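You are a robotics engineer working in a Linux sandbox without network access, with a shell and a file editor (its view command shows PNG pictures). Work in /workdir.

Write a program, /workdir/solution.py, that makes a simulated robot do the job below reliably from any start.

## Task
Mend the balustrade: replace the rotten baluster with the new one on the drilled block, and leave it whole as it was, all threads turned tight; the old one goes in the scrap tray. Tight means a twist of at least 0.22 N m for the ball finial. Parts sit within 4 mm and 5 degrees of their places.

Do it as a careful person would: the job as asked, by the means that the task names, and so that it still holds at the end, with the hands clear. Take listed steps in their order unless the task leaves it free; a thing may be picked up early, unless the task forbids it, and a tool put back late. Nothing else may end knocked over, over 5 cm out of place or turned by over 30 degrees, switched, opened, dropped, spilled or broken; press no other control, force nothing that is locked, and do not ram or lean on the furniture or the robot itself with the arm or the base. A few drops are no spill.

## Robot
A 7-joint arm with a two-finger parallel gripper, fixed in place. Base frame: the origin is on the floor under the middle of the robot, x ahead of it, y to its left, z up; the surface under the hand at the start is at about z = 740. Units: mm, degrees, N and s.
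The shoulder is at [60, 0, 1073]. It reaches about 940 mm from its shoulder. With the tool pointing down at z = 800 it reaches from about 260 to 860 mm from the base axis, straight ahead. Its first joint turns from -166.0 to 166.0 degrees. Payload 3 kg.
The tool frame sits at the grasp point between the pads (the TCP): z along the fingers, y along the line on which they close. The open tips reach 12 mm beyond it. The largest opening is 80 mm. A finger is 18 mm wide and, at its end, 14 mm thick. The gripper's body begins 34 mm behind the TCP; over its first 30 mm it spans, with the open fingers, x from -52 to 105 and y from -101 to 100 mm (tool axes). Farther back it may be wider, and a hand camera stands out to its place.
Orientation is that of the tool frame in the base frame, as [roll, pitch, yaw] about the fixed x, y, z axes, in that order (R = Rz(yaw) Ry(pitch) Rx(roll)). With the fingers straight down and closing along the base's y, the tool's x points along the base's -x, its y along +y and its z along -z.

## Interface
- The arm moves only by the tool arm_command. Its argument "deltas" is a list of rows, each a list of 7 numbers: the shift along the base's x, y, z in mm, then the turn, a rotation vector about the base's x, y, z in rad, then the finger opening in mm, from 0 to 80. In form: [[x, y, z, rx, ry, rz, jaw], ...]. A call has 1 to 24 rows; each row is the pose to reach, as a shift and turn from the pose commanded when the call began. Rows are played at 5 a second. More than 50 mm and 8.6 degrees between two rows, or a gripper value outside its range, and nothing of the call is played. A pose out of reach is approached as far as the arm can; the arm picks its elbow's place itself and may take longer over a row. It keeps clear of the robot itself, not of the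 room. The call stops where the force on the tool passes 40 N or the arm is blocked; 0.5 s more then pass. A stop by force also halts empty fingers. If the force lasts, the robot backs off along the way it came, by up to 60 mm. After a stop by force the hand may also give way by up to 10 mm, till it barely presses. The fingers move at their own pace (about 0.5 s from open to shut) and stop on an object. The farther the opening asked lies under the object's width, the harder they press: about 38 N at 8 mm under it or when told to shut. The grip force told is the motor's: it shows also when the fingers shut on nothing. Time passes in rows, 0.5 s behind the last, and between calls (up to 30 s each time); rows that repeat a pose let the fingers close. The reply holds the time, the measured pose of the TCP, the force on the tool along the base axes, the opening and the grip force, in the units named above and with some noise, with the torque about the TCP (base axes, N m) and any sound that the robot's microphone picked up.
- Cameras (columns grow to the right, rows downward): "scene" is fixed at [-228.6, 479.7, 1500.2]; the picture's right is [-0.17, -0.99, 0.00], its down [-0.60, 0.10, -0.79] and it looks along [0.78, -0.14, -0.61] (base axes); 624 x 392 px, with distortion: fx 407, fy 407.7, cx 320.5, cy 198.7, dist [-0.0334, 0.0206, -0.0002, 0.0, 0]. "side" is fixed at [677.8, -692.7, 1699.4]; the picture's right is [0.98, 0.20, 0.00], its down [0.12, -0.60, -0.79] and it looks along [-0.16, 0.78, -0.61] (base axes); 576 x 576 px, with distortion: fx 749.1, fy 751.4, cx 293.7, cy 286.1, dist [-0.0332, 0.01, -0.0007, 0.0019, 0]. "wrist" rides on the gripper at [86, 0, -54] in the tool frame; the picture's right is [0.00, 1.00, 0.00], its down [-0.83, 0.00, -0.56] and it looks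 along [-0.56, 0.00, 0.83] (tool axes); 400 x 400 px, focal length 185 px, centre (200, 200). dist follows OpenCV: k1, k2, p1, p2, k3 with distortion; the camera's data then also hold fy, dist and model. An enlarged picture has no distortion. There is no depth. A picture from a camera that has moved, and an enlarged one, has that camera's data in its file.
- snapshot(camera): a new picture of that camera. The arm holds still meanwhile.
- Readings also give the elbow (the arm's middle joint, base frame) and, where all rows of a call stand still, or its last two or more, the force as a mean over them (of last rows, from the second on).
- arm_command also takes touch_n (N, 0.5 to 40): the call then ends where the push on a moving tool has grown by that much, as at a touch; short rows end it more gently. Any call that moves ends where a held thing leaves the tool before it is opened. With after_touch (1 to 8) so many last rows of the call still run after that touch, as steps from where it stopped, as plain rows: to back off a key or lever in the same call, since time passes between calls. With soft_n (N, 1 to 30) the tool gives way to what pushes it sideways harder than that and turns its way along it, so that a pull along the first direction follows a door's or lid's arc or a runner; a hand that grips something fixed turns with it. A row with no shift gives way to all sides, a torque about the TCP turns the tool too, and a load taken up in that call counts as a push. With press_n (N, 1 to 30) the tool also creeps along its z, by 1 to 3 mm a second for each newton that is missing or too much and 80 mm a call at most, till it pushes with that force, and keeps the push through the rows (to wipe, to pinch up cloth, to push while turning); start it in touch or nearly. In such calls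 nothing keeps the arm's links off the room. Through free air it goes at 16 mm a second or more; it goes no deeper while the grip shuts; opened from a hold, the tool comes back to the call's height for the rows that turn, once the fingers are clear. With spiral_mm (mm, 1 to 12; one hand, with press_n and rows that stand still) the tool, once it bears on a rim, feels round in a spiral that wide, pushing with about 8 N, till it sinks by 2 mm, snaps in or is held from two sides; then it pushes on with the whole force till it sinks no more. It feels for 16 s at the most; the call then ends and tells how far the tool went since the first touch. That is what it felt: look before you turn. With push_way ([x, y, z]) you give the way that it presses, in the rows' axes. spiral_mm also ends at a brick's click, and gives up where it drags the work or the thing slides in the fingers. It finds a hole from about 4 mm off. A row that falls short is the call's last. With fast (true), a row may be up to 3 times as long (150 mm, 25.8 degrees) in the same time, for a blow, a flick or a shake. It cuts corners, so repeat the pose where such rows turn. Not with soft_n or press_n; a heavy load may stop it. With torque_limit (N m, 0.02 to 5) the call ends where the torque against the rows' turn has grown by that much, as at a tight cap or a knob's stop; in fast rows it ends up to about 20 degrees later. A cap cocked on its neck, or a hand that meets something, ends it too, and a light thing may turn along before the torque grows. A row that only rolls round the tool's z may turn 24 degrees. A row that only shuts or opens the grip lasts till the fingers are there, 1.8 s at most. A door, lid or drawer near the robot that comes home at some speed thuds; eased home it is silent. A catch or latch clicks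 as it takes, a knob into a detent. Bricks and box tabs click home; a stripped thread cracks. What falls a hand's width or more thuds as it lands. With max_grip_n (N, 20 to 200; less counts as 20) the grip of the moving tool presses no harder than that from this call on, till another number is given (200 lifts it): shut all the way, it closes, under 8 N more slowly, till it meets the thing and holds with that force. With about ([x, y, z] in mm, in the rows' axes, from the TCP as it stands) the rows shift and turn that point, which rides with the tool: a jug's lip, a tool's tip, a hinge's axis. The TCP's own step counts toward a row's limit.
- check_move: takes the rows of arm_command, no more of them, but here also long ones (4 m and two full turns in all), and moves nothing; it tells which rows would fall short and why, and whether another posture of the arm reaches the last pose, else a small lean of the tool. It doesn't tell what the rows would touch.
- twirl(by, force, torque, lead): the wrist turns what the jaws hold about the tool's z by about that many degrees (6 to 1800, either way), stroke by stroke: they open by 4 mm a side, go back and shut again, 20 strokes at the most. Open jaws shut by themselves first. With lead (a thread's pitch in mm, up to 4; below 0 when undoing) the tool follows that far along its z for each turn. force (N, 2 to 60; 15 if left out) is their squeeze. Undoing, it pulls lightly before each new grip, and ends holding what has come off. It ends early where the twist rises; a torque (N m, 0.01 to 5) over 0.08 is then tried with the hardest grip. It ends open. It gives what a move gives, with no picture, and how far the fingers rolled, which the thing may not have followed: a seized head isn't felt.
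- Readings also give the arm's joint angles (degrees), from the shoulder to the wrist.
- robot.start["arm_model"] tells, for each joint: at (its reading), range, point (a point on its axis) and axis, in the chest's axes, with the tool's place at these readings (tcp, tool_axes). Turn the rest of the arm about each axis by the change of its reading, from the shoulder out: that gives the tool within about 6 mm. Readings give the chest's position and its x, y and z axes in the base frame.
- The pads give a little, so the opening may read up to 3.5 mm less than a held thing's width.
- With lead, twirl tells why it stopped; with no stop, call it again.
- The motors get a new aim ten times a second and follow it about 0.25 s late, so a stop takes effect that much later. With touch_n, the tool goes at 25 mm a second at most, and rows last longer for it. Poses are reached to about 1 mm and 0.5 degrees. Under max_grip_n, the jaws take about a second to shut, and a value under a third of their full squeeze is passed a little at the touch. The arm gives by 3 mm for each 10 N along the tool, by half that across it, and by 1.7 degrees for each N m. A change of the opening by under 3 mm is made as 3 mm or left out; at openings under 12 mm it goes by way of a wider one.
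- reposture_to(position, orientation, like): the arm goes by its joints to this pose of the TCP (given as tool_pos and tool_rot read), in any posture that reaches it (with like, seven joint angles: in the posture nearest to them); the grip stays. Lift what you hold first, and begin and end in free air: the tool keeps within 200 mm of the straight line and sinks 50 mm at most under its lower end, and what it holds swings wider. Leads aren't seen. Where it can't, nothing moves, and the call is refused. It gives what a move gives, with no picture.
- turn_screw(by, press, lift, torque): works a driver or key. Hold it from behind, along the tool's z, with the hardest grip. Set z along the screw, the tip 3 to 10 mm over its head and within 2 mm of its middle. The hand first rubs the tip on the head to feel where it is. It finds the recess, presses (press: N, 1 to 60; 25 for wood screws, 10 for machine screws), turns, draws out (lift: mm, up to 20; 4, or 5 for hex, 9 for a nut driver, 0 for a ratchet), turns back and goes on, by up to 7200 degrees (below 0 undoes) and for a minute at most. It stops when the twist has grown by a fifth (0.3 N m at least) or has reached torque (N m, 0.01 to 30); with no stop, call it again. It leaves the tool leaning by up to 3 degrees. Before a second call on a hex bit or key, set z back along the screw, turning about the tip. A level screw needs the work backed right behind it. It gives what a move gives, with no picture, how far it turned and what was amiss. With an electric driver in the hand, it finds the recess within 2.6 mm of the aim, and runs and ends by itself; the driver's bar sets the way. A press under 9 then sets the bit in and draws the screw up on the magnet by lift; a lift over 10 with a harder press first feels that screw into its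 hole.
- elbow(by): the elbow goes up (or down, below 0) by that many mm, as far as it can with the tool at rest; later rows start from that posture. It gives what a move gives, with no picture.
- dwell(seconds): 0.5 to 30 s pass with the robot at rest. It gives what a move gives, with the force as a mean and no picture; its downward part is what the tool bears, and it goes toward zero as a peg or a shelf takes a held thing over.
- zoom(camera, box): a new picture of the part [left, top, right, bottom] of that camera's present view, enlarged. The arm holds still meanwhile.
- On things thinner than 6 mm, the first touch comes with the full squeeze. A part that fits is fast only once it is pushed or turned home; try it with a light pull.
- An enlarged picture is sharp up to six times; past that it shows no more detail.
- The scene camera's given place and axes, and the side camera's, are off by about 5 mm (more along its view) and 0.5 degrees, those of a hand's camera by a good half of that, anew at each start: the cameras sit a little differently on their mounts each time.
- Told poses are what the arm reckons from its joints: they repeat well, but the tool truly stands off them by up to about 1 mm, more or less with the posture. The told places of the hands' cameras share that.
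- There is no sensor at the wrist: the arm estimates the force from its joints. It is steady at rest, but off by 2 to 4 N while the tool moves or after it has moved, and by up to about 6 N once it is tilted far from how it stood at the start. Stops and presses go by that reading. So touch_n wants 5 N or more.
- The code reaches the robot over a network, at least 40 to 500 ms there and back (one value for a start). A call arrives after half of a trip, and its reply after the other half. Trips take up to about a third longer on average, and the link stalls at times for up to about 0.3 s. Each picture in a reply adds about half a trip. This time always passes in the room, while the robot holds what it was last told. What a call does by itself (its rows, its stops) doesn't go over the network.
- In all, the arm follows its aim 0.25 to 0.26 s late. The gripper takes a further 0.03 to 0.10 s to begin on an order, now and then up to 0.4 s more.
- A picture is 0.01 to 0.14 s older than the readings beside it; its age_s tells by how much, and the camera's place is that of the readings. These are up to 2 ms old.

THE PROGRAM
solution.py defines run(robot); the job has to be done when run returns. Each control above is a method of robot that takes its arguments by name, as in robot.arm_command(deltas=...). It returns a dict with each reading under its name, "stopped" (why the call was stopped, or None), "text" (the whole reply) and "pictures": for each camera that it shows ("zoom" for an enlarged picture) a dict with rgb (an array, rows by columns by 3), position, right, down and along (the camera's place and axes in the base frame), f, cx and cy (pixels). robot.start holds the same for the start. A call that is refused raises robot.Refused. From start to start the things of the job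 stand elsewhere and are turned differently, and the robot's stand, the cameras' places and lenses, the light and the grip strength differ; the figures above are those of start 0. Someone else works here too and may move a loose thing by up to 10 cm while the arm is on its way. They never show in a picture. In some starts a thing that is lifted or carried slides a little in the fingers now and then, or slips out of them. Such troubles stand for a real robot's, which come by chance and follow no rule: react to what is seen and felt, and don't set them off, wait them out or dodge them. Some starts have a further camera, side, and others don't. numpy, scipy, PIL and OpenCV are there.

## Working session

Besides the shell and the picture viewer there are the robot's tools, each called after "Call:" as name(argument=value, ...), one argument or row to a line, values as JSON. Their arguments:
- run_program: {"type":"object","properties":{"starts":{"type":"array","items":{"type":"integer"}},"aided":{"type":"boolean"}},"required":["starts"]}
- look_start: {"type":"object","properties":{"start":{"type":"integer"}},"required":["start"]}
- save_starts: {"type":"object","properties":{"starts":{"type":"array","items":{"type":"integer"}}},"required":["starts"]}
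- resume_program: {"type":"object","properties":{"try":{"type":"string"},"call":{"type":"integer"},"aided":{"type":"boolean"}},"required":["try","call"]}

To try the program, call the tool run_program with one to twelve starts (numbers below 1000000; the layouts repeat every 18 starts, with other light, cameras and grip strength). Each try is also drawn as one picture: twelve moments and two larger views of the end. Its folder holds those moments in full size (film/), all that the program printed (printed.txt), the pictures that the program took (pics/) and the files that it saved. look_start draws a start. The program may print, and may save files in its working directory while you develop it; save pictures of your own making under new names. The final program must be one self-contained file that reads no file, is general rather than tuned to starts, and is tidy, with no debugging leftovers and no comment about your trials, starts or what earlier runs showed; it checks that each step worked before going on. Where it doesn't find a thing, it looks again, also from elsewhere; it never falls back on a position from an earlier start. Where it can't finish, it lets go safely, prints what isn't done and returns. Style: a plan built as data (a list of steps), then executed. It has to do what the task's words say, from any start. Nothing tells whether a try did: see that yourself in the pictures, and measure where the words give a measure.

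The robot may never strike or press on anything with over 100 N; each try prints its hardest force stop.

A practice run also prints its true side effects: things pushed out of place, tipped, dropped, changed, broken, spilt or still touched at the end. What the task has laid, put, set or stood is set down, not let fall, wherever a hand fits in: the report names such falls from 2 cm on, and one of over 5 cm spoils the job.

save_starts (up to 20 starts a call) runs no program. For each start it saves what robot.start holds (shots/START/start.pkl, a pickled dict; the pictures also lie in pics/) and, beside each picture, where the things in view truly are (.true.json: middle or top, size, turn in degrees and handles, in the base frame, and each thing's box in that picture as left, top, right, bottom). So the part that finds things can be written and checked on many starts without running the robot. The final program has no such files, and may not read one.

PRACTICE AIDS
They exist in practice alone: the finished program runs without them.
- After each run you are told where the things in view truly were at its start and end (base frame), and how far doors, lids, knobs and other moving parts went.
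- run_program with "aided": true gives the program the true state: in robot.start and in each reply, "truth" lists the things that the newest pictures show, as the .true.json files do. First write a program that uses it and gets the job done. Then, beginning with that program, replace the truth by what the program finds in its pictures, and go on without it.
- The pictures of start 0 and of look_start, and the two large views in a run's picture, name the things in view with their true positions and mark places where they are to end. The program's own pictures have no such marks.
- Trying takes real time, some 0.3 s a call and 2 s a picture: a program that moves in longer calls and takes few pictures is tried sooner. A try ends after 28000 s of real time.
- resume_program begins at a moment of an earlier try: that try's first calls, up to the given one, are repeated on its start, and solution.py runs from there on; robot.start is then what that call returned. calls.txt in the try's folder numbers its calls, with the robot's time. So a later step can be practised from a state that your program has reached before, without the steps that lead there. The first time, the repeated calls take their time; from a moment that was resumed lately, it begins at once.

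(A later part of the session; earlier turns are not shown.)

```bash
cd /workdir && cat src/30_vision.py src/40_search.py
```

```text
# ---------------------------------------------------------------- pictures

def ramp(values, low, high):
    return np.clip((values - low) / (high - low), 0, 1).astype(np.float32)


def log_colours(rgb):
    """Brightness, warmth and yellowness; a change of light only shifts the first."""
    r, g, b = np.log(rgb).transpose(2, 0, 1)
    return np.dstack([(r + g + b) / 3, r - g, g - b])


class Camera:
    """How far a camera truly sits from its told place, in its own axes, and how it renders the bench."""

    def __init__(self):
        self.shift, self.rotation, self.bench_colour = np.zeros(3), np.eye(3), None

    def learn_bench(self, views):
        """The bench top is the large bluish green surface in front of the robot."""
        x, y = np.meshgrid(np.arange(-200, 1000, 10.0), np.arange(-900, 900, 10.0))
        plane = np.dstack([x, y, np.full_like(x, BENCH_Z)])
        near = np.abs(np.hypot(x, y) - 675) < 325
        colours = np.vstack([v.sample(v.colour, v.project(plane)[0])[near & v.shows(plane)] for v in views])
        colours = colours[colours[:, 0] <= np.percentile(colours[:, 0], 85)]
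        middle = np.median(colours[colours[:, 1] <= np.percentile(colours[:, 1], 15)], axis=0)
        for _ in range(5):
            middle = np.median(colours[(np.abs(colours - middle) < [0.8, 0.07, 0.1]).all(1)], axis=0)
        self.bench_colour = middle


class View:
    """One picture with its camera."""

    def __init__(self, picture, camera, hand):
        self.camera, self.hand, self.tints = camera, hand, {}
        self.told_eye = vec(*picture["position"])
        self.told_axes = Rotation.from_matrix(np.array([picture[k] for k in ("right", "down", "along")]).T).as_matrix()
        self.f, self.centre = float(picture["f"]), vec(picture["cx"], picture["cy"]) - 0.5
        self.rgb = np.ascontiguousarray(picture["rgb"], np.uint8)
        if picture.get("dist") is not None:
            lens, plain = (np.array([[self.f, 0, self.centre[0]], [0, fy, self.centre[1]], [0, 0, 1]])
                           for fy in (picture.get("fy", self.f), self.f))
            self.rgb = cv2.undistort(self.rgb, lens, np.array(picture["dist"], float), None, plain)
        rgb = self.rgb.astype(np.float32)
        self.colour = log_colours(cv2.GaussianBlur(rgb + 10, (0, 0), 0.8))
        self.relief = 1.2 * cv2.GaussianBlur(log_colours(rgb + 30), (0, 0), 0.8)    # keeps dark edges in place
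        self.size = vec(self.rgb.shape[1], self.rgb.shape[0])

    @property
    def eye(self):
        return self.told_eye + self.told_axes @ self.camera.shift

    @property
    def axes(self):
        return self.told_axes @ self.camera.rotation

    def project(self, points):
        local = (points - self.eye) @ self.axes
        depth = np.maximum(local[..., 2], 1e-3)
        return self.centre + self.f * local[..., :2] / depth[..., None], depth

    def shows(self, points, margin=2):
        pixels, depth = self.project(points)
        return (depth > 20) & np.all((pixels > margin) & (pixels < self.size - 1 - margin), -1)

    def sample(self, image, pixels):
        return cv2.remap(image, pixels.astype(np.float32), None, cv2.INTER_LINEAR, borderMode=cv2.BORDER_REPLICATE)

    def tint(self, name):
        """For each pixel, from 0 to 1, how much it looks like bench, wood, red plastic or grey wood."""
        if not self.tints:
            light, warm, yellow = (self.colour - self.camera.bench_colour).transpose(2, 0, 1)
            red = ramp(warm - yellow, 0.36, 0.5) * ramp(warm, 0.35, 0.5)
            bench = self.bench_mask(light, warm, yellow)
            self.tints = {"bench": bench, "red": red, "wood": ramp(warm, 0.15, 0.36) * (1 - red),
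                          "grey": ramp(warm, 0.4, 0.2) * (1 - bench)}
        return self.tints[name]

    def bench_mask(self, light, warm, yellow):
        """Plainly green pixels, and the worn patches that join them without a sharp edge."""
        calm = cv2.GaussianBlur(warm + 0.12 * np.maximum(light, 0), (0, 0), 1.2)
        loose = (calm < 0.22) & (np.abs(yellow - 0.02) < 0.12) & (light > -1.0) & (self.clear_of([]) > 0)
        plain = ndimage.binary_opening(loose & (calm < 0.1), np.ones((3, 3)))
        patches, count = ndimage.label(loose & (ndimage.gaussian_gradient_magnitude(light, 0.8) < 0.035))
        green = np.r_[0, ndimage.mean(plain, patches, np.arange(1, count + 1))] > 0.5
        return cv2.morphologyEx((plain | green[patches]).astype(np.float32), cv2.MORPH_CLOSE, np.ones((3, 3)))

    def clear_of(self, bodies):
        """0 where the gripper or one of the bodies covers the picture, 1 elsewhere."""
        mask = np.ones(self.rgb.shape[:2], np.float32)
        for body in bodies + self.hand:
            for solid in body.solids:
                pixels, depth = self.project(body.world(solid.fill(15)))
                if (depth > 10).any():
                    cv2.fillConvexPoly(mask, cv2.convexHull(pixels[depth > 10].astype(np.int32)), 0)
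        return mask

    def tint_at(self, name, points, clear):
        """A tint at a grid of points, and where the picture shows them."""
        pixels = self.project(points)[0]
        seen = self.shows(points) * self.sample(clear, pixels)
        return self.sample(self.tint(name), pixels) * seen, seen

    def outline(self, bodies, others):
        """The samples of the bodies' edges that this picture should show."""
        eye = self.eye
        spacing = max(2.0, 7 * np.linalg.norm(bodies[0].origin - eye) / self.f)
        rows = np.vstack([body.edges(eye, spacing) for body in bodies])
        rows = rows[self.shows(rows[:, :3], 4)]
        for body in bodies + others + self.hand:
            if len(rows):
                rows = rows[~body.blocks(rows[:, :3], eye)]
        return rows


class EdgeSearch:
    """How strong the picture's edges are across each sample of a model's outline."""

    STEPS = 48

    def __init__(self, view, rows, body, reach):
        points, self.weight = rows[:, :3], rows[:, 6]
        pixels, depth = view.project(points)
        tangent = view.project(points + 0.1 * rows[:, 3:6])[0] - pixels
        tangent /= np.linalg.norm(tangent, axis=1, keepdims=True) + 1e-9
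        normal = tangent[:, ::-1] * [1, -1]
        pixel = depth / view.f
        self.noise = np.hypot(0.15, 0.45 * pixel)
        self.step = np.maximum(reach / self.STEPS, pixel / 3)
        offsets = np.arange(-self.STEPS, self.STEPS + 1) * (self.step / pixel)[:, None]
        across = pixels[:, None] + offsets[..., None] * normal[:, None]
        gap = np.maximum(1.0, self.step / pixel)[:, None, None] * normal[:, None]
        change = sum(view.sample(view.relief, across + gap + k * tangent[:, None])
                     - view.sample(view.relief, across - gap + k * tangent[:, None]) for k in (-2, 0, 2)) / 3
        self.strength = np.linalg.norm(change * [1.0, 1.6, 1.0], axis=2)
        if body.tint == "wood":     # lines drawn on the bench are no edges of it
            self.strength *= 1 - np.minimum(*(view.sample(view.tint("bench"), across + k * gap) for k in (-4, 4)))

        local = (points - view.eye) @ view.axes
        by_local = np.c_[normal, -(normal * local[:, :2]).sum(1) / local[:, 2]]
        by_world = by_local @ view.axes.T
        self.by_body = np.c_[by_world, np.cross(points - body.origin, by_world)]
        self.by_camera = -np.c_[by_local, np.cross(local, by_local)]

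    def peaks(self, count=4):
        """The strongest edges across each sample: their offsets in mm and how much they count."""
        s = self.strength
        height = np.where((s[:, 1:-1] > s[:, :-2]) & (s[:, 1:-1] >= s[:, 2:]), s[:, 1:-1], 0)
        index = np.argsort(-height, axis=1)[:, :count]
        before, top, after = (np.take_along_axis(s, index + k, 1) for k in range(3))
        between = np.clip(0.5 * (before - after) / np.minimum(before - 2 * top + after, -1e-9), -1, 1)
        height = np.take_along_axis(height, index, 1)
        return (index + 1 + between - self.STEPS) * self.step[:, None], height ** 2 / (height ** 2 + 0.06 ** 2)

    def score(self, changes):
        """For each change of pose, how well the outline would lie on edges."""
        worth = ndimage.maximum_filter1d(self.strength / (self.strength + 0.12), 5, axis=1)
        worth -= worth.mean(1, keepdims=True)
        keep = np.arange(0, len(worth), 1 + len(worth) // 250)
        index = np.rint(changes @ self.by_body[keep].T / self.step[keep]).astype(int) + self.STEPS
        return (worth[keep, np.clip(index, 0, 2 * self.STEPS)] * self.weight[keep]).sum(1)


def fit(views, bodies, others, spread, axes=np.eye(3), camera=None):
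    """Move the bodies together until their outlines lie on the edges in the pictures.

    spread is how far the pose may be off: mm along the axes, then degrees about them. With camera,
    that camera's seat is corrected too. Returns the share of the outline that was seen, counted
    for the direction in which it holds the bodies worst.
    """
    lead, others = bodies[0], [b for b in others if b not in bodies]
    sigma = np.r_[spread[:3], np.radians(spread[3:]), (3.0,) * 3, (0.006,) * 3] + 1e-7
    if camera is None:
        sigma[6:] = 1e-7
    frame = np.kron(np.eye(2), axes)
    extent = np.linalg.norm(lead.fill(200) - lead.origin, axis=1).max()
    widest = max(3.0, 1.3 * (sigma[:3].max() + extent * sigma[3:6].max()))
    total = np.zeros(12)
    for stage, reach in enumerate((widest, min(widest, 5.0), 3.0, 2.0)):
        outlines = [(view, view.outline(bodies, others)) for view in views]
        searches = [EdgeSearch(view, rows, lead, reach) for view, rows in outlines if len(rows) > 5]
        if not searches:
            return 0.0
        change = np.zeros(12)
        if stage == 0:
            random, width = np.random.default_rng(0), sigma[:6]
            for _ in range(4):
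                tried = change[:6] + np.vstack([np.zeros(6), random.uniform(-1, 1, (2500, 6))]) * width
                change[:6] = tried[np.argmax(sum(s.score(tried @ frame.T) for s in searches))]
                width = width * 0.45
        slopes = np.vstack([np.c_[s.by_body @ frame, s.by_camera * (camera is not None)] for s in searches])
        offsets, worth = (np.vstack(x) for x in zip(*(s.peaks() for s in searches)))
        noise, weight = (np.concatenate([getattr(s, k) for s in searches]) for k in ("noise", "weight"))
        for blur in np.geomspace(reach / 3, reach / 12, 8):
            miss = offsets - (slopes @ change)[:, None]
            share = worth * np.exp(-0.5 * miss ** 2 / (blur ** 2 + 2 * noise[:, None] ** 2))
            share /= share.sum(1, keepdims=True) + 0.15
            w = 0.2 * weight / noise ** 2
            normal = (slopes.T * (w * share.sum(1))) @ slopes + np.diag(sigma ** -2.0)
            pull = slopes.T @ (w * (share * offsets).sum(1)) - total / sigma ** 2
            change = sigma * np.linalg.solve(normal * np.outer(sigma, sigma), pull * sigma)
        total += change
        motion = frame @ change[:6]
        move_together(bodies, lead.origin.copy(), motion[:3], turn(motion[3:]))
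        if camera is not None:
            camera.shift = camera.shift + camera.rotation @ change[6:9]
            camera.rotation = camera.rotation @ turn(change[9:])
    on_edge = ((np.abs(miss) < 0.3 + 2 * noise[:, None]) & (worth > 0.3)).any(1)
    holds = weight[:, None] * (slopes[:, :3] @ axes.T @ lead.axes) ** 2
    return min(on_edge @ weight / (weight.sum() + 3), ((on_edge @ holds + 4) / (holds.sum(0) + 5)).min())


def level_grid(middle, reach, cell, z):
    """Points at height z on a square grid about middle; the first index runs along x."""
    steps = np.arange(-round(reach / cell), round(reach / cell) + 1) * cell
    x, y = np.meshgrid(middle[0] + steps, middle[1] + steps, indexing="ij")
    return np.dstack([x, y, np.full_like(x, z)])


def likely_places(views, bodies, others, reach, turns, count):
    """Shifts and turns on the level that put the bodies on their tint, and their surroundings off it."""
    lead, random, cell = bodies[0], np.random.default_rng(0), 5.0 if reach > 200 else 3.0
    inside = np.vstack([body.fill(7) for body in bodies if body.tint == lead.tint]) - lead.origin
    around = inside[random.integers(len(inside), size=2000)] + [15 * heading(a) for a in random.uniform(0, 360, 2000)]
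    around = around[cKDTree(inside).query(around)[0] > 11][:80]
    points = np.vstack([inside[random.integers(len(inside), size=120)], around])
    weights = np.r_[np.full(120, 1 / 120), np.full(len(around), -0.7 / len(around))]
    heights = np.round((lead.origin[2] + points[:, 2]) / 8) * 8
    rim, half = int(np.hypot(points[:, 0], points[:, 1]).max() / cell) + 2, round(reach / cell)
    hiding = [body for body in others if not isinstance(body.solids[0], Pan)]
    levels, masks = {}, [cv2.erode(view.clear_of(hiding), np.ones((5, 5))) for view in views]
    for z in set(heights):
        grid = level_grid(lead.origin, (half + rim) * cell, cell, z)
        tint, seen = np.sum([view.tint_at(lead.tint, grid, mask) for view, mask in zip(views, masks)], axis=0)
        levels[z] = ((tint + 0.06) / (seen + 0.3)).astype(np.float32)
    scores = np.zeros((len(turns), 2 * half + 1, 2 * half + 1), np.float32)
    for score, angle in zip(scores, turns):
        corners = np.rint(points @ yawed(angle).T / cell).astype(int) + rim
        for (i, j, _), z, weight in zip(corners, heights, weights):
            score += np.float32(weight) * levels[z][i:i + 2 * half + 1, j:j + 2 * half + 1]
    away = np.linalg.norm((level_grid(lead.origin, half * cell, cell, 0) - SHOULDER)[..., :2], axis=2)
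    scores[:, (away < 200) | (away > 1000)] = -1
    places, apart = [], round(20 / cell)
    for _ in range(count):
        k, i, j = np.unravel_index(np.argmax(scores), scores.shape)
        places.append((float(scores[k, i, j]), vec(i - half, j - half, 0) * cell, turns[k]))
        scores[max(k - 2, 0):k + 3, max(i - apart, 0):i + apart + 1, max(j - apart, 0):j + apart + 1] = -1
    return [place for place in places if place[0] > max(0.15, 0.6 * places[0][0])]


def tint_share(views, body, others, name):
    """How much of what the pictures show of a body has this tint."""
    total = np.array([0.0, 3.0])
    for view in views:
        points = body.fill(6)
        points = points[::1 + len(points) // 300]
        for other in others:
            points = points[~other.blocks(points, view.eye)] if other is not body else points
        if len(points):
            inner = view.clear_of([]) * cv2.erode(view.clear_of([]) - view.clear_of([body]), np.ones((3, 3)))
            total += np.sum(view.tint_at(name, points[None], inner), axis=(1, 2))
    return total[0] / total[1]


def search(views, bodies, others, reach, turns, count=5):
    """Put the bodies where they match the pictures best. Returns the share of their outline seen there."""
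    start = [body.pose() for body in bodies]
    best = (0.0, 0.0, start)
    for score, shift, angle in likely_places(views, bodies, others, reach, turns, count):
        move_together(bodies, start[0][0], shift, yawed(angle))
        seen = fit(views, bodies, others, (8, 8, 0, 0, 0, 6 if len(turns) > 1 else 0))
        best = max(best, (seen + score, seen, [body.pose() for body in bodies]), key=lambda b: b[0])
        for body, pose in zip(bodies, start):
            body.put(*pose)
    for body, pose in zip(bodies, best[2]):
        body.put(*pose)
    return best[1]


def fit_held(view, part, others, tool_axes):
    """Fit a part that may have slid down between the fingers or swung about their line. Returns the share seen."""
    (origin, axes), line, found = part.pose(), tool_axes[:, 1], []
    for swung in (0, -4, 4, -14, 14, -28, 28):
        for slid, play in ((0, 1), (3, 2), (7, 2), (11, 2), (15, 2), (20, 3)):
            part.put(origin - slid * UP, turn(math.radians(swung) * line) @ axes)
            seen = fit([view], [part], others, (1 + play, 0.5, play, 0.3, play + abs(swung) / 4, 0.3), tool_axes)
            change = (np.linalg.norm(part.origin - origin) + 0.5 * angle_between(part.axes[:, 2], axes[:, 2])
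                      + 10 * angle_between(part.axes @ axes.T @ line, line))
            found.append((seen + 0.5 * tint_share([view], part, [], part.tint) - 0.004 * change, seen, part.pose()))
        _, seen, pose = max(found, key=lambda entry: entry[0])
        if seen > 0.75 and swung > 0:
            break
    part.put(*pose)
    return seen


class Bench:
    """Where the bench top is free, and how high the things on it stand that have no model."""

    MIDDLE, REACH, CELL, TALL = vec(250, 0, 0), 850.0, 10.0, 270.0

    def __init__(self, views, known, z):
        self.z = z
        self.grid = level_grid(self.MIDDLE, self.REACH, self.CELL, z)
        # The bright hand tints the picture near it, so that part counts half.
        masks = [(view.clear_of([]) + cv2.erode(view.clear_of([]), np.ones((131, 41)))) / 2 for view in views]
        height = np.full(self.grid.shape[:2], self.TALL)
        for level in np.arange(self.TALL - 15, -1, -15):
            open_air = [view.tint_at("bench", self.grid + level * UP, mask)[0] for view, mask in zip(views, masks)]
            height[np.sum(open_air, axis=0) > 0.9] = level
        patches, _ = ndimage.label(ndimage.binary_opening(height == 0, np.ones((5, 5))))
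        large = (np.bincount(patches.ravel()) > 150)[patches] & (patches > 0)
        top = cv2.fillConvexPoly(np.zeros(large.shape, np.uint8), cv2.convexHull(np.argwhere(large)[:, ::-1]), 1) > 0
        height[self.distance_to(known) < 30] = 0
        height = ndimage.grey_opening(height, 2)
        self.room, self.inland = self.distance_from(~top | (height > 0)), self.distance_from(~top)
        radius = np.linalg.norm(self.grid[..., :2] - SHOULDER[:2], axis=2)
        beyond = top[self.cells(SHOULDER + 0.85 * (self.grid - SHOULDER))] & (radius > 760)
        height[(ndimage.distance_transform_edt(top) < 3) & ~beyond | (radius > 1000)] = 0
        self.height = height
        flank = ndimage.minimum_filter(height, 3)
        self.points = np.vstack([(self.grid + level * UP)[(height >= level) & (flank < level + 15)]
                                 for level in np.arange(15, self.TALL + 1, 15)])

    def cells(self, points):
        index = np.rint((points[..., :2] - self.grid[0, 0, :2]) / self.CELL).astype(int)
        return tuple(np.moveaxis(np.clip(index, 0, len(self.grid) - 1), -1, 0))

    def distance_to(self, bodies):
        """For each cell, how far it lies from the ground that the bodies cover."""
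        covered = np.zeros(self.grid.shape[:2], bool)
        for body in bodies:
            covered[self.cells(body.fill(7))] = True
        return self.distance_from(covered)

    def distance_from(self, cells):
        return ndimage.distance_transform_edt(~cells) * self.CELL
```

```bash
cd /workdir && ls runs | tail -16; cat dev/lg.sh dev/sum.sh; grep -n "FORCE" runs/068*/log.txt | cut -c1-250; cat runs/068_start219/printed.txt
```

```text
067_start134
067_start135
067_start136
067_start137
068_start209
068_start210
068_start211
068_start212
068_start213
068_start214
068_start215
068_start216
068_start217
068_start218
068_start219
068_start220
# lg.sh RUN [from-step] : compact log
d=$(ls -d /workdir/runs/$1*|head -1); awk -v k="== ${2:-}" 'index($0,k){f=1} f' $d/log.txt | grep -v 'search<' | grep -v 'stroke<' | grep -v 'rate<' | sed -E 's/ Tz [-0-9.]+//; s/ +/ /g; s/\[ /[/g' | cut -c1-${W:-170}
# sum.sh RUNPREFIX : step times and troubles
for d in /workdir/runs/$1*; do echo "$(basename $d): $(grep '== ' $d/log.txt | awk '{printf "%s@%d ", $4, $1}')"; grep '!!' $d/log.txt | cut -c1-150 | head -8; done
runs/068_start219/log.txt:571:984.2 #533    FORCE stopped in row 8: the force on the tool passed its limit at 40 N (the readings are from after the stop); the commanded pose is now the measured one
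put the handrail back: the handrail did not go into its place
The second finial is tight; it held 0.56 N m.
The first finial is tight; it held 0.39 N m.
The balustrade is mended.
```

```bash
cd /workdir && W=200 sh dev/lg.sh 068_start219 10 | sed -E 's/ J [-0-9 ]+sw [-0-9]+//' | head -130
```

```text
531.3 #273 == 10 put the handrail back
531.3 #274 choose reach_for 3 [47.8 -0. 0. ]
537.1 #275 hop<travel<reach_for 24 [166.3 634. 905.1] F [0.4 2.2 0.3] w 74.3
537.9 #276 hop<travel<reach_for 1 [166.2 633.8 905.2] F [0.4 2.2 0.2] w 74.3
537.9 #277 fit53 confirm<locate v52 handrail 1 0.74 [199.9 670.8 750.3] yaw 48.0 tilt 0.0 d [0. 0.2 -0.5] 
539.9 #278 hop<reach_for<take 6 [200.1 670.8 796.9] F [0.6 0.1 -0.3] w 74.3
542.7 #279 reach_for<take<put_rail_back 9 {'touch_n': 8} [199.7 670.9 754.3] F [-0.5 -0.2 -0.2] w 74.3
542.7 #280 fit54 confirm<reach_for v53 handrail 1 0.80 [204.5 666.5 750.4] yaw 48.0 tilt 0.0 d [4.7 -4.2 0.2] 
543.7 #281 move<reach_for<take 1 [204.7 666.7 754.6] F [0. 1.1 -0.7] w 74.3
546.2 #282 take<put_rail_back<f 10 {'max_grip_n': 200} [204.6 666.6 754.3] F [0.6 0.8 -0.5] w 50.1
547.9 #283 pull<lift<_l 5 {'touch_n': 9} [204.6 666.6 768.9] F [0.4 2.6 -2.8] w 50.1
553.1 #284 hop<travel<sight_guides 22 [487.6 590.1 1060.2] F [1.2 1. -2.9] w 50.1
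553.1 #285 fit55 confirm<locate v54 sill 6 0.82 [466.5 556.3 739.7] yaw 148.4 tilt 0.1 d [0.1 0.2 0.2] 
553.1 #286 fit56 sight_guides<seat v55 guides 1 0.85 [466.3 556.1 739.7] yaw 148.4 tilt 0.1 d [-0.2 -0.2 -0. ] 
556.4 #287 hop<hover<seat 12 [466.4 556. 972.2] F [0.4 1.7 -3.1] w 49.9
556.4 #288 fit57 check_hold<hover v56 handrail 1 0.80 [467. 556.9 968.3] yaw 148.0 tilt 0.3 d [0.5 0.9 -0.1] 
558.0 #289 move<hover<seat 1 [466. 555.3 972.6] F [0. 1.4 -2.9] w 49.9
562.6 #290 seat<put_rail_back<f 20 {'touch_n': 12} [465.9 555.1 960.5] F [-1.4 3.1 -0.4] w 49.9
562.6 #291 fit58 check_hold<enter v57 handrail 1 0.80 [466.6 556.1 956.4] yaw 148.2 tilt 2.0 d [0.1 0.1 -0.1] 
565.1 #292 pull<seat<put_rail_back 5 {'touch_n': 9} [465.9 555.5 972.5] F [-2.1 1.6 -3.3] w 49.9
568.1 #293 hop<travel<sight_guides 12 [487.2 589.6 1061. ] F [-1.6 2.5 -3.3] w 49.9
568.1 #294 fit59 confirm<locate v58 sill 6 0.77 [466.5 556. 739.8] yaw 148.4 tilt 0.1 d [0.3 -0.1 0.1] 
568.1 #295 fit60 sight_guides<seat v59 guides 1 0.87 [466.5 555.8 739.7] yaw 148.4 tilt 0.1 d [-0.1 -0.2 -0. ] 
571.5 #296 hop<hover<seat 12 [466.5 554.7 973.1] F [-0.5 0. -2.7] w 49.9
571.5 #297 fit61 check_hold<hover v60 handrail 1 0.80 [467. 555.6 968.8] yaw 147.9 tilt 0.2 d [-0.1 -0.1 -0.2] 
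573.1 #298 move<hover<seat 1 [466.1 555.1 973. ] F [-1.4 0.3 -2.9] w 49.9
577.9 #299 seat<put_rail_back<f 21 {'touch_n': 12} [466.2 555.2 960.9] F [-0.3 3.8 0.2] w 49.9
577.9 #300 fit62 check_hold<enter v61 handrail 1 0.80 [466.3 556.1 956.9] yaw 148.4 tilt 1.9 d [-0.5 -0.1 0.2] 
580.4 #301 pull<seat<put_rail_back 5 {'touch_n': 9} [466.3 554.6 973. ] F [-0.5 0.3 -2.9] w 49.9
583.5 #302 hop<travel<sight_guides 12 [487.9 588.8 1060.5] F [0.8 0.7 -2.7] w 49.9
583.5 #303 fit63 confirm<locate v62 sill 6 0.85 [466.4 555.7 739.6] yaw 148.4 tilt 0.1 d [-0.1 -0.1 -0.1] 
583.5 #304 fit64 sight_guides<seat v63 guides 1 0.86 [466.6 555.9 739.6] yaw 148.2 tilt 0.1 d [0.2 0.2 -0. ] 
586.9 #305 hop<hover<seat 12 [466.6 555.5 972.6] F [0.3 0.9 -2.5] w 49.9
586.9 #306 fit65 check_hold<hover v64 handrail 1 0.80 [466.7 556.6 968.6] yaw 147.9 tilt 0.2 d [0.1 0.1 -0. ] 
588.4 #307 move<hover<seat 1 [465.5 555.7 972.5] F [0.9 1.5 -2.5] w 49.9
593.0 #308 seat<put_rail_back<f 20 {'touch_n': 12} [465.8 555.3 961. ] F [0.4 0.2 0.9] w 49.9
593.0 #309 fit66 check_hold<enter v65 handrail 1 0.80 [466.1 556.5 956.8] yaw 148.3 tilt 1.8 d [0.1 0.2 -0.1] 
595.7 #310 pull<seat<put_rail_back 5 {'touch_n': 9} [465.2 555.8 972.9] F [0. -0.9 -3.5] w 49.9
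599.0 #311 hop<travel<sight_guides 12 [487.5 588.9 1060.5] F [-1. 2. -2.3] w 49.9
599.0 #312 fit67 confirm<locate v66 sill 6 0.81 [466.8 556.3 739.9] yaw 148.3 tilt 0.1 d [0.2 0.3 0.3] 
599.0 #313 fit68 sight_guides<seat v67 guides 1 0.84 [466.5 556. 739.9] yaw 148.4 tilt 0.1 d [-0.3 -0.3 -0.1] 
602.3 #314 hop<hover<seat 12 [467.7 554.3 972.7] F [0.3 1.6 -4.3] w 49.9
602.3 #315 fit69 check_hold<hover v68 handrail 1 0.80 [467.8 555.6 968.7] yaw 148.1 tilt 0.2 d [-0. -0. 0.1] 
604.0 #316 move<hover<seat 1 [467.8 554.2 972.8] F [0.2 1.5 -4.6] w 49.9
608.6 #317 seat<put_rail_back<f 20 {'touch_n': 12} [467.9 553.8 960.6] F [-0.5 2.3 0.3] w 49.9
608.6 #318 fit70 check_hold<enter v69 handrail 1 0.80 [467.9 555. 956.8] yaw 148.3 tilt 2.0 d [-0.1 -0. 0.3] 
611.0 #319 pull<seat<put_rail_back 5 {'touch_n': 9} [468.2 553.9 973.2] F [-0.3 1.1 -2.6] w 49.9
611.0 #319 !! put the handrail back: the handrail did not go into its place
611.0 #320 choose parking 70 [39.2 5.2 -0.2]
617.2 #321 hop<travel<set_down 24 [179.1 630.3 843.4] F [-0.6 0.6 -1.8] w 49.9
618.4 #322 hop<travel<set_down 3 [178.9 630.1 809.6] F [-1.2 2.2 -1.7] w 49.9
618.4 #323 fit71 check_hold<set_down v70 handrail 1 0.80 [180. 631.9 805.9] yaw 39.4 tilt 0.3 d [-0.1 2.2 0.1] 
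619.9 #324 move<set_down<recover 1 [178.6 627.9 804.3] F [0.1 2. -1.8] w 49.9
623.1 #325 set_down<recover<g 10 {'touch_n': 6} [179.1 628.4 754.7] F [0.4 2.2 2.8] w 49.9
624.5 #326 let_go<release<set_down 1 [179. 628.2 754.8] F [-0.5 1.1 0. ] w 74.1
625.9 #327 move<release<set_down 4 [175.4 625.9 797.5] F [0.1 2.2 -0.4] w 74.1
626.9 #328 recover<g<attempt 1 [175.2 625.9 797.5] F [-0.7 2. -0.7] w 80.0
628.2 #329 move<recover<g 4 [172.5 622.5 842. ] F [0.9 0.8 -1.3] w 80.0
628.2 #329 == 10 put the handrail back
628.2 #330 choose reach_for 14 [39.4 -0. 0. ]
629.8 #331 hop<travel<reach_for 4 [142. 598. 905.1] F [-0.7 1.8 -2.3] w 74.1
629.8 #332 fit72 confirm<locate v71 handrail 1 0.10 [177.9 628.3 750.8] yaw 39.5 tilt 0.0 d [-2.3 -1.9 0. ] 
629.8 #334 choose reach_for 7 [39.5 -0. -0. ]
631.9 #335 hop<travel<reach_for 4 [94.9 559.6 905. ] F [0.4 1.9 0.3] w 74.1
631.9 #336 fit73 confirm<locate v73 handrail 1 0.74 [133.8 592. 750.4] yaw 39.5 tilt 0.0 d [0.6 0.5 -0.4] 
633.9 #337 hop<reach_for<take 6 [134. 592.2 796.5] F [-0.1 0.4 0.1] w 74.1
636.6 #338 reach_for<take<put_rail_back 9 {'touch_n': 8} [133.9 591.6 754.1] F [-1.3 1.1 0.9] w 74.1
636.6 #339 fit74 confirm<reach_for v74 handrail 1 0.80 [133.8 592. 750.2] yaw 39.5 tilt 0.1 d [0. -0. -0.2] 
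637.6 #340 move<reach_for<take 1 [134. 591.6 754.3] F [-1.3 1. 0.9] w 74.1
640.4 #341 take<put_rail_back<f 10 {'max_grip_n': 200} [134.2 591.4 754.3] F [-1.3 1.2 1. ] w 49.9
642.1 #342 pull<lift<_l 5 {'touch_n': 9} [133.8 592.1 767.9] F [-0.5 -0.2 -3.2] w 49.9
647.5 #343 hop<travel<sight_guides 23 [488.1 589.7 1060.2] F [-1.2 0.2 -4. ] w 49.9
647.5 #344 fit75 confirm<locate v75 sill 6 0.80 [466.8 556.2 739.8] yaw 148.4 tilt 0.1 d [0.3 0.2 -0.1] 
647.5 #345 fit76 sight_guides<seat v76 guides 1 0.88 [466.6 556. 739.7] yaw 148.3 tilt 0.1 d [-0.2 -0.1 -0.1] 
650.9 #346 hop<hover<seat 12 [466.8 556.2 972.6] F [0.4 1.9 -1.5] w 49.9
650.9 #347 fit77 check_hold<hover v77 handrail 1 0.80 [467.4 557.4 968.4] yaw 148.0 tilt 0.2 d [0.6 1.2 -0.2] 
652.4 #348 move<hover<seat 1 [466.1 554.6 973.2] F [-0.5 2.1 -1.8] w 49.9
657.2 #349 seat<put_rail_back<f 21 {'touch_n': 12} [466.4 554.2 959.4] F [-1.7 1.7 -3. ] w 49.9
657.2 #350 fit78 check_hold<enter v78 handrail 1 0.80 [466.8 555.3 955.4] yaw 148.6 tilt 0.1 d [-0.1 -0.2 0.2] 
660.1 #351 seat<put_rail_back<f 7 {'touch_n': 8} [466.7 554.6 934.5] F [-1. 1.4 -0.5] w 49.9
661.1 #352 let_go<release<seat 1 [466.6 554.7 933.4] F [-0.9 0.9 -0.5] w 74.1
662.5 #353 move<release<seat 4 [466.1 554.5 978. ] F [-1. 1.4 -1. ] w 74.1
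662.5 #353 == 11 screw the second finial tight
662.5 #354 choose reach_for 70 [85.7 0. 0. ]
669.3 #355 hop<travel<reach_for 23 [400.6 349.3 833.2] F [-1.5 2.9 1.8] w 52.0
669.3 #356 fit79 confirm<locate v79 second finial 1 0.95 [400.6 349.6 768.9] yaw -31.0 tilt 0.0 d [0. -0. 0.5] 
670.5 #357 hop<reach_for<take 2 [401.2 349.2 810.9] F [0.3 0.8 -1.7] w 52.0
673.3 #358 reach_for<take<fetch 9 {'touch_n': 8} [400.6 349.7 769.2] F [-1.3 2.4 -1.1] w 52.0
673.3 #359 fit80 confirm<reach_for v80 second finial 1 0.97 [400.3 349.5 768.1] yaw -31.0 tilt 0.1 d [-0.3 -0.1 -0.8] 
674.2 #360 move<reach_for<take 1 [400.4 349.6 768.2] F [-1. 2.3 -1.2] w 52.0
676.4 #361 take<fetch<screw_on 8 {'max_grip_n': 200} [400.4 349.6 768.3] F [-1. 2.4 -1.1] w 33.6
678.2 #362 pull<lift<_l 5 {'touch_n': 9} [400. 349.6 781.8] F [-0.4 2.2 -3.3] w 33.6
684.0 #363 hop<travel<sight_guides 24 [366.9 540.3 1003.8] F [-1.8 1. -0.9] w 33.4
687.0 #364 hop<travel<sight_guides 12 [351.9 626.7 1005.6] F [-1.2 2.3 -1.2] w 33.4
687.0 #365 fit81 confirm<locate v81 sill 7 0.82 [466.3 555.1 739.2] yaw 148.4 tilt 0.1 d [-0.3 -0.9 -0.5] 
687.0 #366 fit82 sight_guides<start_thread v82 guides 1 0.79 [466. 554.6 739.2] yaw 148.4 tilt 0.1 d [-0.2 -0.6 0. ] 
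688.4 #367 hop<hover<start_thread 2 [351.2 624.4 985.1] F [0.5 2.5 -0.9] w 33.4
688.4 #368 fit83 check_hold<hover v83 second finial 1 0.95 [352. 627.1 985. ] yaw 138.6 tilt 0.6 d [0.8 2.6 0.1] 
689.9 #369 move<hover<start_thread 1 [351.1 622.6 985.9] F [1.3 0.9 -1. ] w 33.4
690.7 #370 move<hover<start_thread 1 [350.8 622.6 985.6] F [1.2 0.9 -0.8] w 33.4
692.1 #371 start_thread<screw_on<f 4 {'touch_n': 8} [350.8 623.2 979.1] F [1.1 3.7 5. ] w 32.4
697.5 #372 screw_on<f<g 24 [352.3 627.8 978.6] F [-0.3 -2.5 5.7] w 32.4
700.9 #373 screw_on<f<g 14 [352.5 624.1 977.7] F [-3. -0.6 5.3] w 32.4
701.6 #374 move<start_thread<screw_on 1 [352.4 624. 977.7] F [-3.6 0.9 2.1] w 32.4
702.4 #375 move<comes_away<start_thread 1 [352.4 624. 977.7] F [-2.9 2.6 -3.2] w 32.4
703.2 #376 move<comes_away<start_thread 1 [352.5 624. 977.7] F [-3.7 1.2 1.8] w 32.4
704.6 #377 let_go<start_thread<screw_on 1 [352.4 624. 977.7] F [0.1 1.9 -0.4] w 52.4
704.6 #377 choose reach_for 11 [255. 0. 0.]
710.2 #378 hop<travel<reach_for 24 [352.6 624.5 1018.4] F [-1.3 1.4 0. ] w 52.4
713.4 #379 hop<travel<reach_for 13 [351.5 625. 1041.6] F [0.8 0.2 1. ] w 52.4
713.4 #380 fit84 confirm<locate v84 sill 8 0.82 [465.7 555.4 739.8] yaw 148.4 tilt 0.1 d [-0.4 0.8 0.6] 
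713.4 #380 fit85 confirm<locate v84 second finial 1 0.85 [351.2 626.1 977.4] yaw 148.4 tilt 0.2 d [-0. -0.1 0.3] 
714.7 #381 hop<reach_for<grip_ball 2 [350.8 626. 1018.9] F [1.1 -0.3 -1.4] w 52.4
717.5 #382 reach_for<grip_ball<spin_down 9 {'touch_n': 8} [351.4 625.9 977. ] F [0. 3.9 -0.7] w 52.4
717.5 #383 fit86 confirm<reach_for v85 second finial 1 0.87 [351.5 626.2 977.4] yaw 148.4 tilt 0.1 d [0.3 0.1 -0. ] 
718.4 #384 move<reach_for<grip_ball 1 [351.4 625.9 977.2] F [0.1 3.9 -0.6] w 52.4
720.8 #385 spin_down<tighten<screw_on 8 {'max_grip_n': 200} [351.5 625.9 977.2] F [-0.2 3.6 -0.7] w 32.9
724.2 #386 spin_down<tighten<screw_on 14 {'torque_limit': 0.3} [350.5 626.6 976. ] F [-2.4 1.3 -1.2] w 32.9
725.1 #387 spin_down<tighten<screw_on 1 [351.3 626.5 975.9] F [-0.5 1.5 -0.2] w 51.8
728.5 #388 spin_down<tighten<screw_on 14 [350.8 626.5 975.7] F [-0.8 2.5 -0.3] w 51.8
730.8 #389 spin_down<tighten<screw_on 8 {'max_grip_n': 200} [351.3 626.3 975.8] F [-0.8 1.4 0.1] w 33.8
734.1 #390 spin_down<tighten<screw_on 14 {'torque_limit': 0.3} [351. 626.2 974.9] F [-1. 2. -1.4] w 33.6
735.1 #391 spin_down<tighten<screw_on 1 [351.4 626. 974.9] F [-0.9 0.9 -1. ] w 51.5
738.5 #392 spin_down<tighten<screw_on 14 [351.7 626.3 974.6] F [-0.8 1.5 0. ] w 51.5
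740.7 #393 spin_down<tighten<screw_on 8 {'max_grip_n': 200} [351. 626.2 975.2] F [-0.7 1.3 0.4] w 32.7
745.7 #394 spin_down<tighten<screw_on 14 {'torque_limit': 0.3} [351.2 625.9 974. ] F [-1.1 2. 0.3] w 32.4
746.7 #395 spin_down<tighten<screw_on 1 [351.2 625.9 974. ] F [-0.5 1.8 0.2] w 51.5
750.1 #396 spin_down<tighten<screw_on 14 [351.4 626. 973.8] F [-0.7 0.9 -0.5] w 51.5
752.7 #397 spin_down<tighten<screw_on 8 {'max_grip_n': 200} [351.5 625.8 974.3] F [-1. 1.4 -0.9] w 32.7
756.0 #398 spin_down<tighten<screw_on 14 {'torque_limit': 0.3} [351.3 626.3 973.1] F [0.4 1.2 0.1] w 32.7
```

```bash
cd /workdir && sed -n 552,582p runs/068_start219/log.txt | sed -E 's/ +/ /g; s/\[ /[/g' | cut -c1-220; cat dev/vf.py; python3 dev/vf.py 068_start219 500 3 56 57 58 75 76 77
```

```text
966.8 #517 inch<tighten<screw_on 2 [581.9 486.8 970.4] F [1.8 0.6 2.5] Tz 0.01 w 32.9 J 46 34 -5 83 3 61 -50 sw 3
967.8 #518 inch<tighten<screw_on 2 [582. 486.8 970.4] F [3. 2.4 3.3] Tz 0.05 w 32.9 J 47 34 -5 83 3 61 -47 sw 3
968.7 #519 inch<tighten<screw_on 2 [582. 486.8 970.4] F [1.4 2.8 4.8] Tz -0.03 w 32.9 J 49 34 -8 83 5 61 -43 sw 5
969.7 #520 inch<tighten<screw_on 2 [582.1 486.8 970.3] F [1.2 2.8 2.7] Tz -0.03 w 32.9 J 49 34 -8 83 5 61 -39 sw 5
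970.7 #521 inch<tighten<screw_on 2 [582.2 486.7 970.3] F [2.9 2.3 1.1] Tz -0.09 w 32.9 J 50 35 -9 83 6 61 -36 sw 6
971.7 #522 inch<tighten<screw_on 2 [582.2 486.7 970.4] F [5.2 2.7 2.9] Tz -0.05 w 32.9 J 50 35 -10 83 6 61 -32 sw 6
972.5 #523 inch<tighten<screw_on 1 [582.2 486.7 970.4] F [5.4 2.8 0.5] Tz -0.09 w 32.9 J 50 35 -10 83 6 61 -32 sw 6
973.5 #524 inch<tighten<screw_on 1 [581.2 487. 970.3] F [1.8 3.4 0.1] Tz -0.05 w 52.0 J 50 35 -10 83 6 61 -32 sw 6
974.9 #525 move<release<inch 4 [581.1 486.4 1014.9] F [-0.7 3.3 -0.6] Tz -0.12 w 52.0 J 50 32 -9 80 5 66 -31 sw 5
974.9 #526 fit108 confirm<locate v101 sill 9 0.85 [466.6 558.5 739.3] yaw 148.3 tilt 0.1 d [0.4 0.2 -0.3] 
974.9 #526 fit109 confirm<locate v101 first finial 1 0.94 [582. 487.9 970.4] yaw 148.3 tilt 0.3 d [-0.1 0.6 0.7] 
974.9 #526 choose reach_for 17 [104.1 0. 0. ]
976.9 #527 hop<travel<reach_for 5 [581.6 488.1 1034.8] F [-0.1 1.1 -1.9] Tz -0.11 w 52.0 J 46 31 -4 78 2 69 -62 sw 2
976.9 #528 fit110 confirm<locate v102 sill 9 0.85 [466.5 558.7 739.2] yaw 148.3 tilt 0.1 d [-0.1 0.2 -0.2] 
976.9 #528 fit111 confirm<locate v102 first finial 1 0.91 [581.8 487.8 970.4] yaw 148.3 tilt 0.4 d [-0. -0.2 0.1] 
978.1 #529 hop<reach_for<grip_ball 2 [581.7 487.9 1011.3] F [-0.4 1.1 0.2] Tz 0.1 w 52.0 J 46 32 -3 80 2 66 -62 sw 2
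980.9 #530 reach_for<grip_ball<inch 9 {'touch_n': 8} [581.5 488. 970. ] F [0. 1.2 -1. ] Tz 0.03 w 52.0 J 45 34 -3 83 2 61 -62 sw 2
980.9 #531 fit112 confirm<reach_for v103 first finial 1 0.93 [581.7 486.9 970.4] yaw 148.3 tilt 0.4 d [-0.1 -0.8 -0. ] 
981.9 #532 move<reach_for<grip_ball 1 [581.2 487.1 969.8] F [0.3 1.2 -0.7] Tz -0.04 w 52.0 J 45 34 -3 83 2 61 -62 sw 2
984.2 #533 FORCE stopped in row 8: the force on the tool passed its limit at 40 N (the readings are from after the stop); the commanded pose is now the measured one
984.2 #533 inch<tighten<screw_on 8 {'max_grip_n': 200} [581.3 486.4 971.1] F [-2. -0.2 1.9] Tz -0.09 w 32.9 stopped in row 8: the force on the tool passed its limit at 40 N (the readings are from af J 45 34 -3 84 2 61 -6
985.4 #534 inch<tighten<screw_on 3 [582.2 487.6 971.4] F [-3.8 -1.4 9.6] Tz -0.01 w 32.9 J 46 34 -4 83 2 61 -58 sw 2
986.4 #535 inch<tighten<screw_on 2 [582.3 487.5 971.3] F [-4.2 0.1 8.6] Tz 0.03 w 32.9 J 46 34 -4 83 2 61 -54 sw 3
987.4 #536 inch<tighten<screw_on 2 [582.1 487.1 971.2] F [-1.6 0.3 5.4] Tz 0.0 w 32.9 J 47 34 -5 83 3 61 -50 sw 3
988.4 #537 inch<tighten<screw_on 2 [582.5 487.5 971.3] F [-3.7 -0.5 6.3] Tz -0.03 w 32.9 J 47 34 -5 83 3 61 -47 sw 3
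989.4 #538 inch<tighten<screw_on 2 [582.1 486.9 971.1] F [-1.9 -2.8 6.9] Tz -0.05 w 32.9 J 47 34 -6 83 4 61 -43 sw 4
990.5 #539 inch<tighten<screw_on 2 [582.3 487. 971.1] F [-2.7 -3.9 7.2] Tz 0.02 w 32.9 J 48 34 -6 83 4 61 -39 sw 4
991.6 #540 inch<tighten<screw_on 2 [582.3 486.8 971.1] F [-1.4 -3.1 5.9] Tz 0.05 w 32.9 J 48 34 -7 83 4 61 -35 sw 4
992.6 #541 inch<tighten<screw_on 2 [582.3 486.6 971. ] F [-2.6 -2.6 7. ] Tz 0.11 w 32.9 J 49 34 -8 83 5 61 -31 sw 5
993.4 #542 inch<tighten<screw_on 1 [582.5 487. 971.1] F [-1.8 -2.6 3. ] Tz 0.14 w 32.9 J 49 34 -8 83 5 61 -31 sw 5
995.2 #543 inch<tighten<screw_on 1 [582.2 486.6 971. ] F [-1. 1. -1.9] Tz 0.07 w 51.8 J 49 34 -8 83 5 61 -31 sw 5
"""vf.py run size cols fitnumbers/vN... : overlays of fits"""
exec(open('/workdir/dev/util.py').read())
run=sys.argv[1]; run=run if '/' in run else glob.glob(f'/workdir/runs/{run}*')[0]
rec=pickle.load(open(run+'/rec.pkl','rb')); fits=pickle.load(open(run+'/fits.pkl','rb'))
def mk(n,o,a,g=None):
    K=dict(sill=SILL,tray=TRAY,block=BLOCK,baluster=BALUSTER,rail=DRILLED_RAIL,handrail=HANDRAIL,finial=FINIAL)
    if n=='guides': return Body(n,[{**STUDS,**SOCKETS}[x] for x in g],o,a,tint='grey')
    p=Part(n,K[n.split()[-1]]); p.put(o,a); p.tint='grey' if 'rotten' in n else p.tint; return p
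def getfit(k,after=True):
    f=fits[k]; c=Camera(); c.shift,c.rotation,c.bench_colour=f['cam']
    vs=[mkview(rec[n],c) for n in f['views']]
    B=[mk(b[0],*(p if after else b[1:]),f['guides']) for b,p in zip(f['bodies'],f['after'])]; O=[mk(*b) for b in f['others']]
    return vs,B,O,f
if sys.argv[0].endswith('vf.py'):
    sz=int(sys.argv[2]); ims=[]
    for a in sys.argv[4:]:
        if a[0]=='v': im=cv2.resize(rec[int(a[1:])]['pic']['rgb'][...,::-1],(sz,sz),interpolation=cv2.INTER_CUBIC)
        else:
            vs,B,O,f=getfit(int(a)); im=draw(vs[-1],B,O,k=sz/400); a+=' %s %.2f'%(B[0].name,f['share'])
        cv2.putText(im,a,(3,14),0,.5,(0,255,255),1); ims.append(im)
    sheet(ims,int(sys.argv[3]))
```

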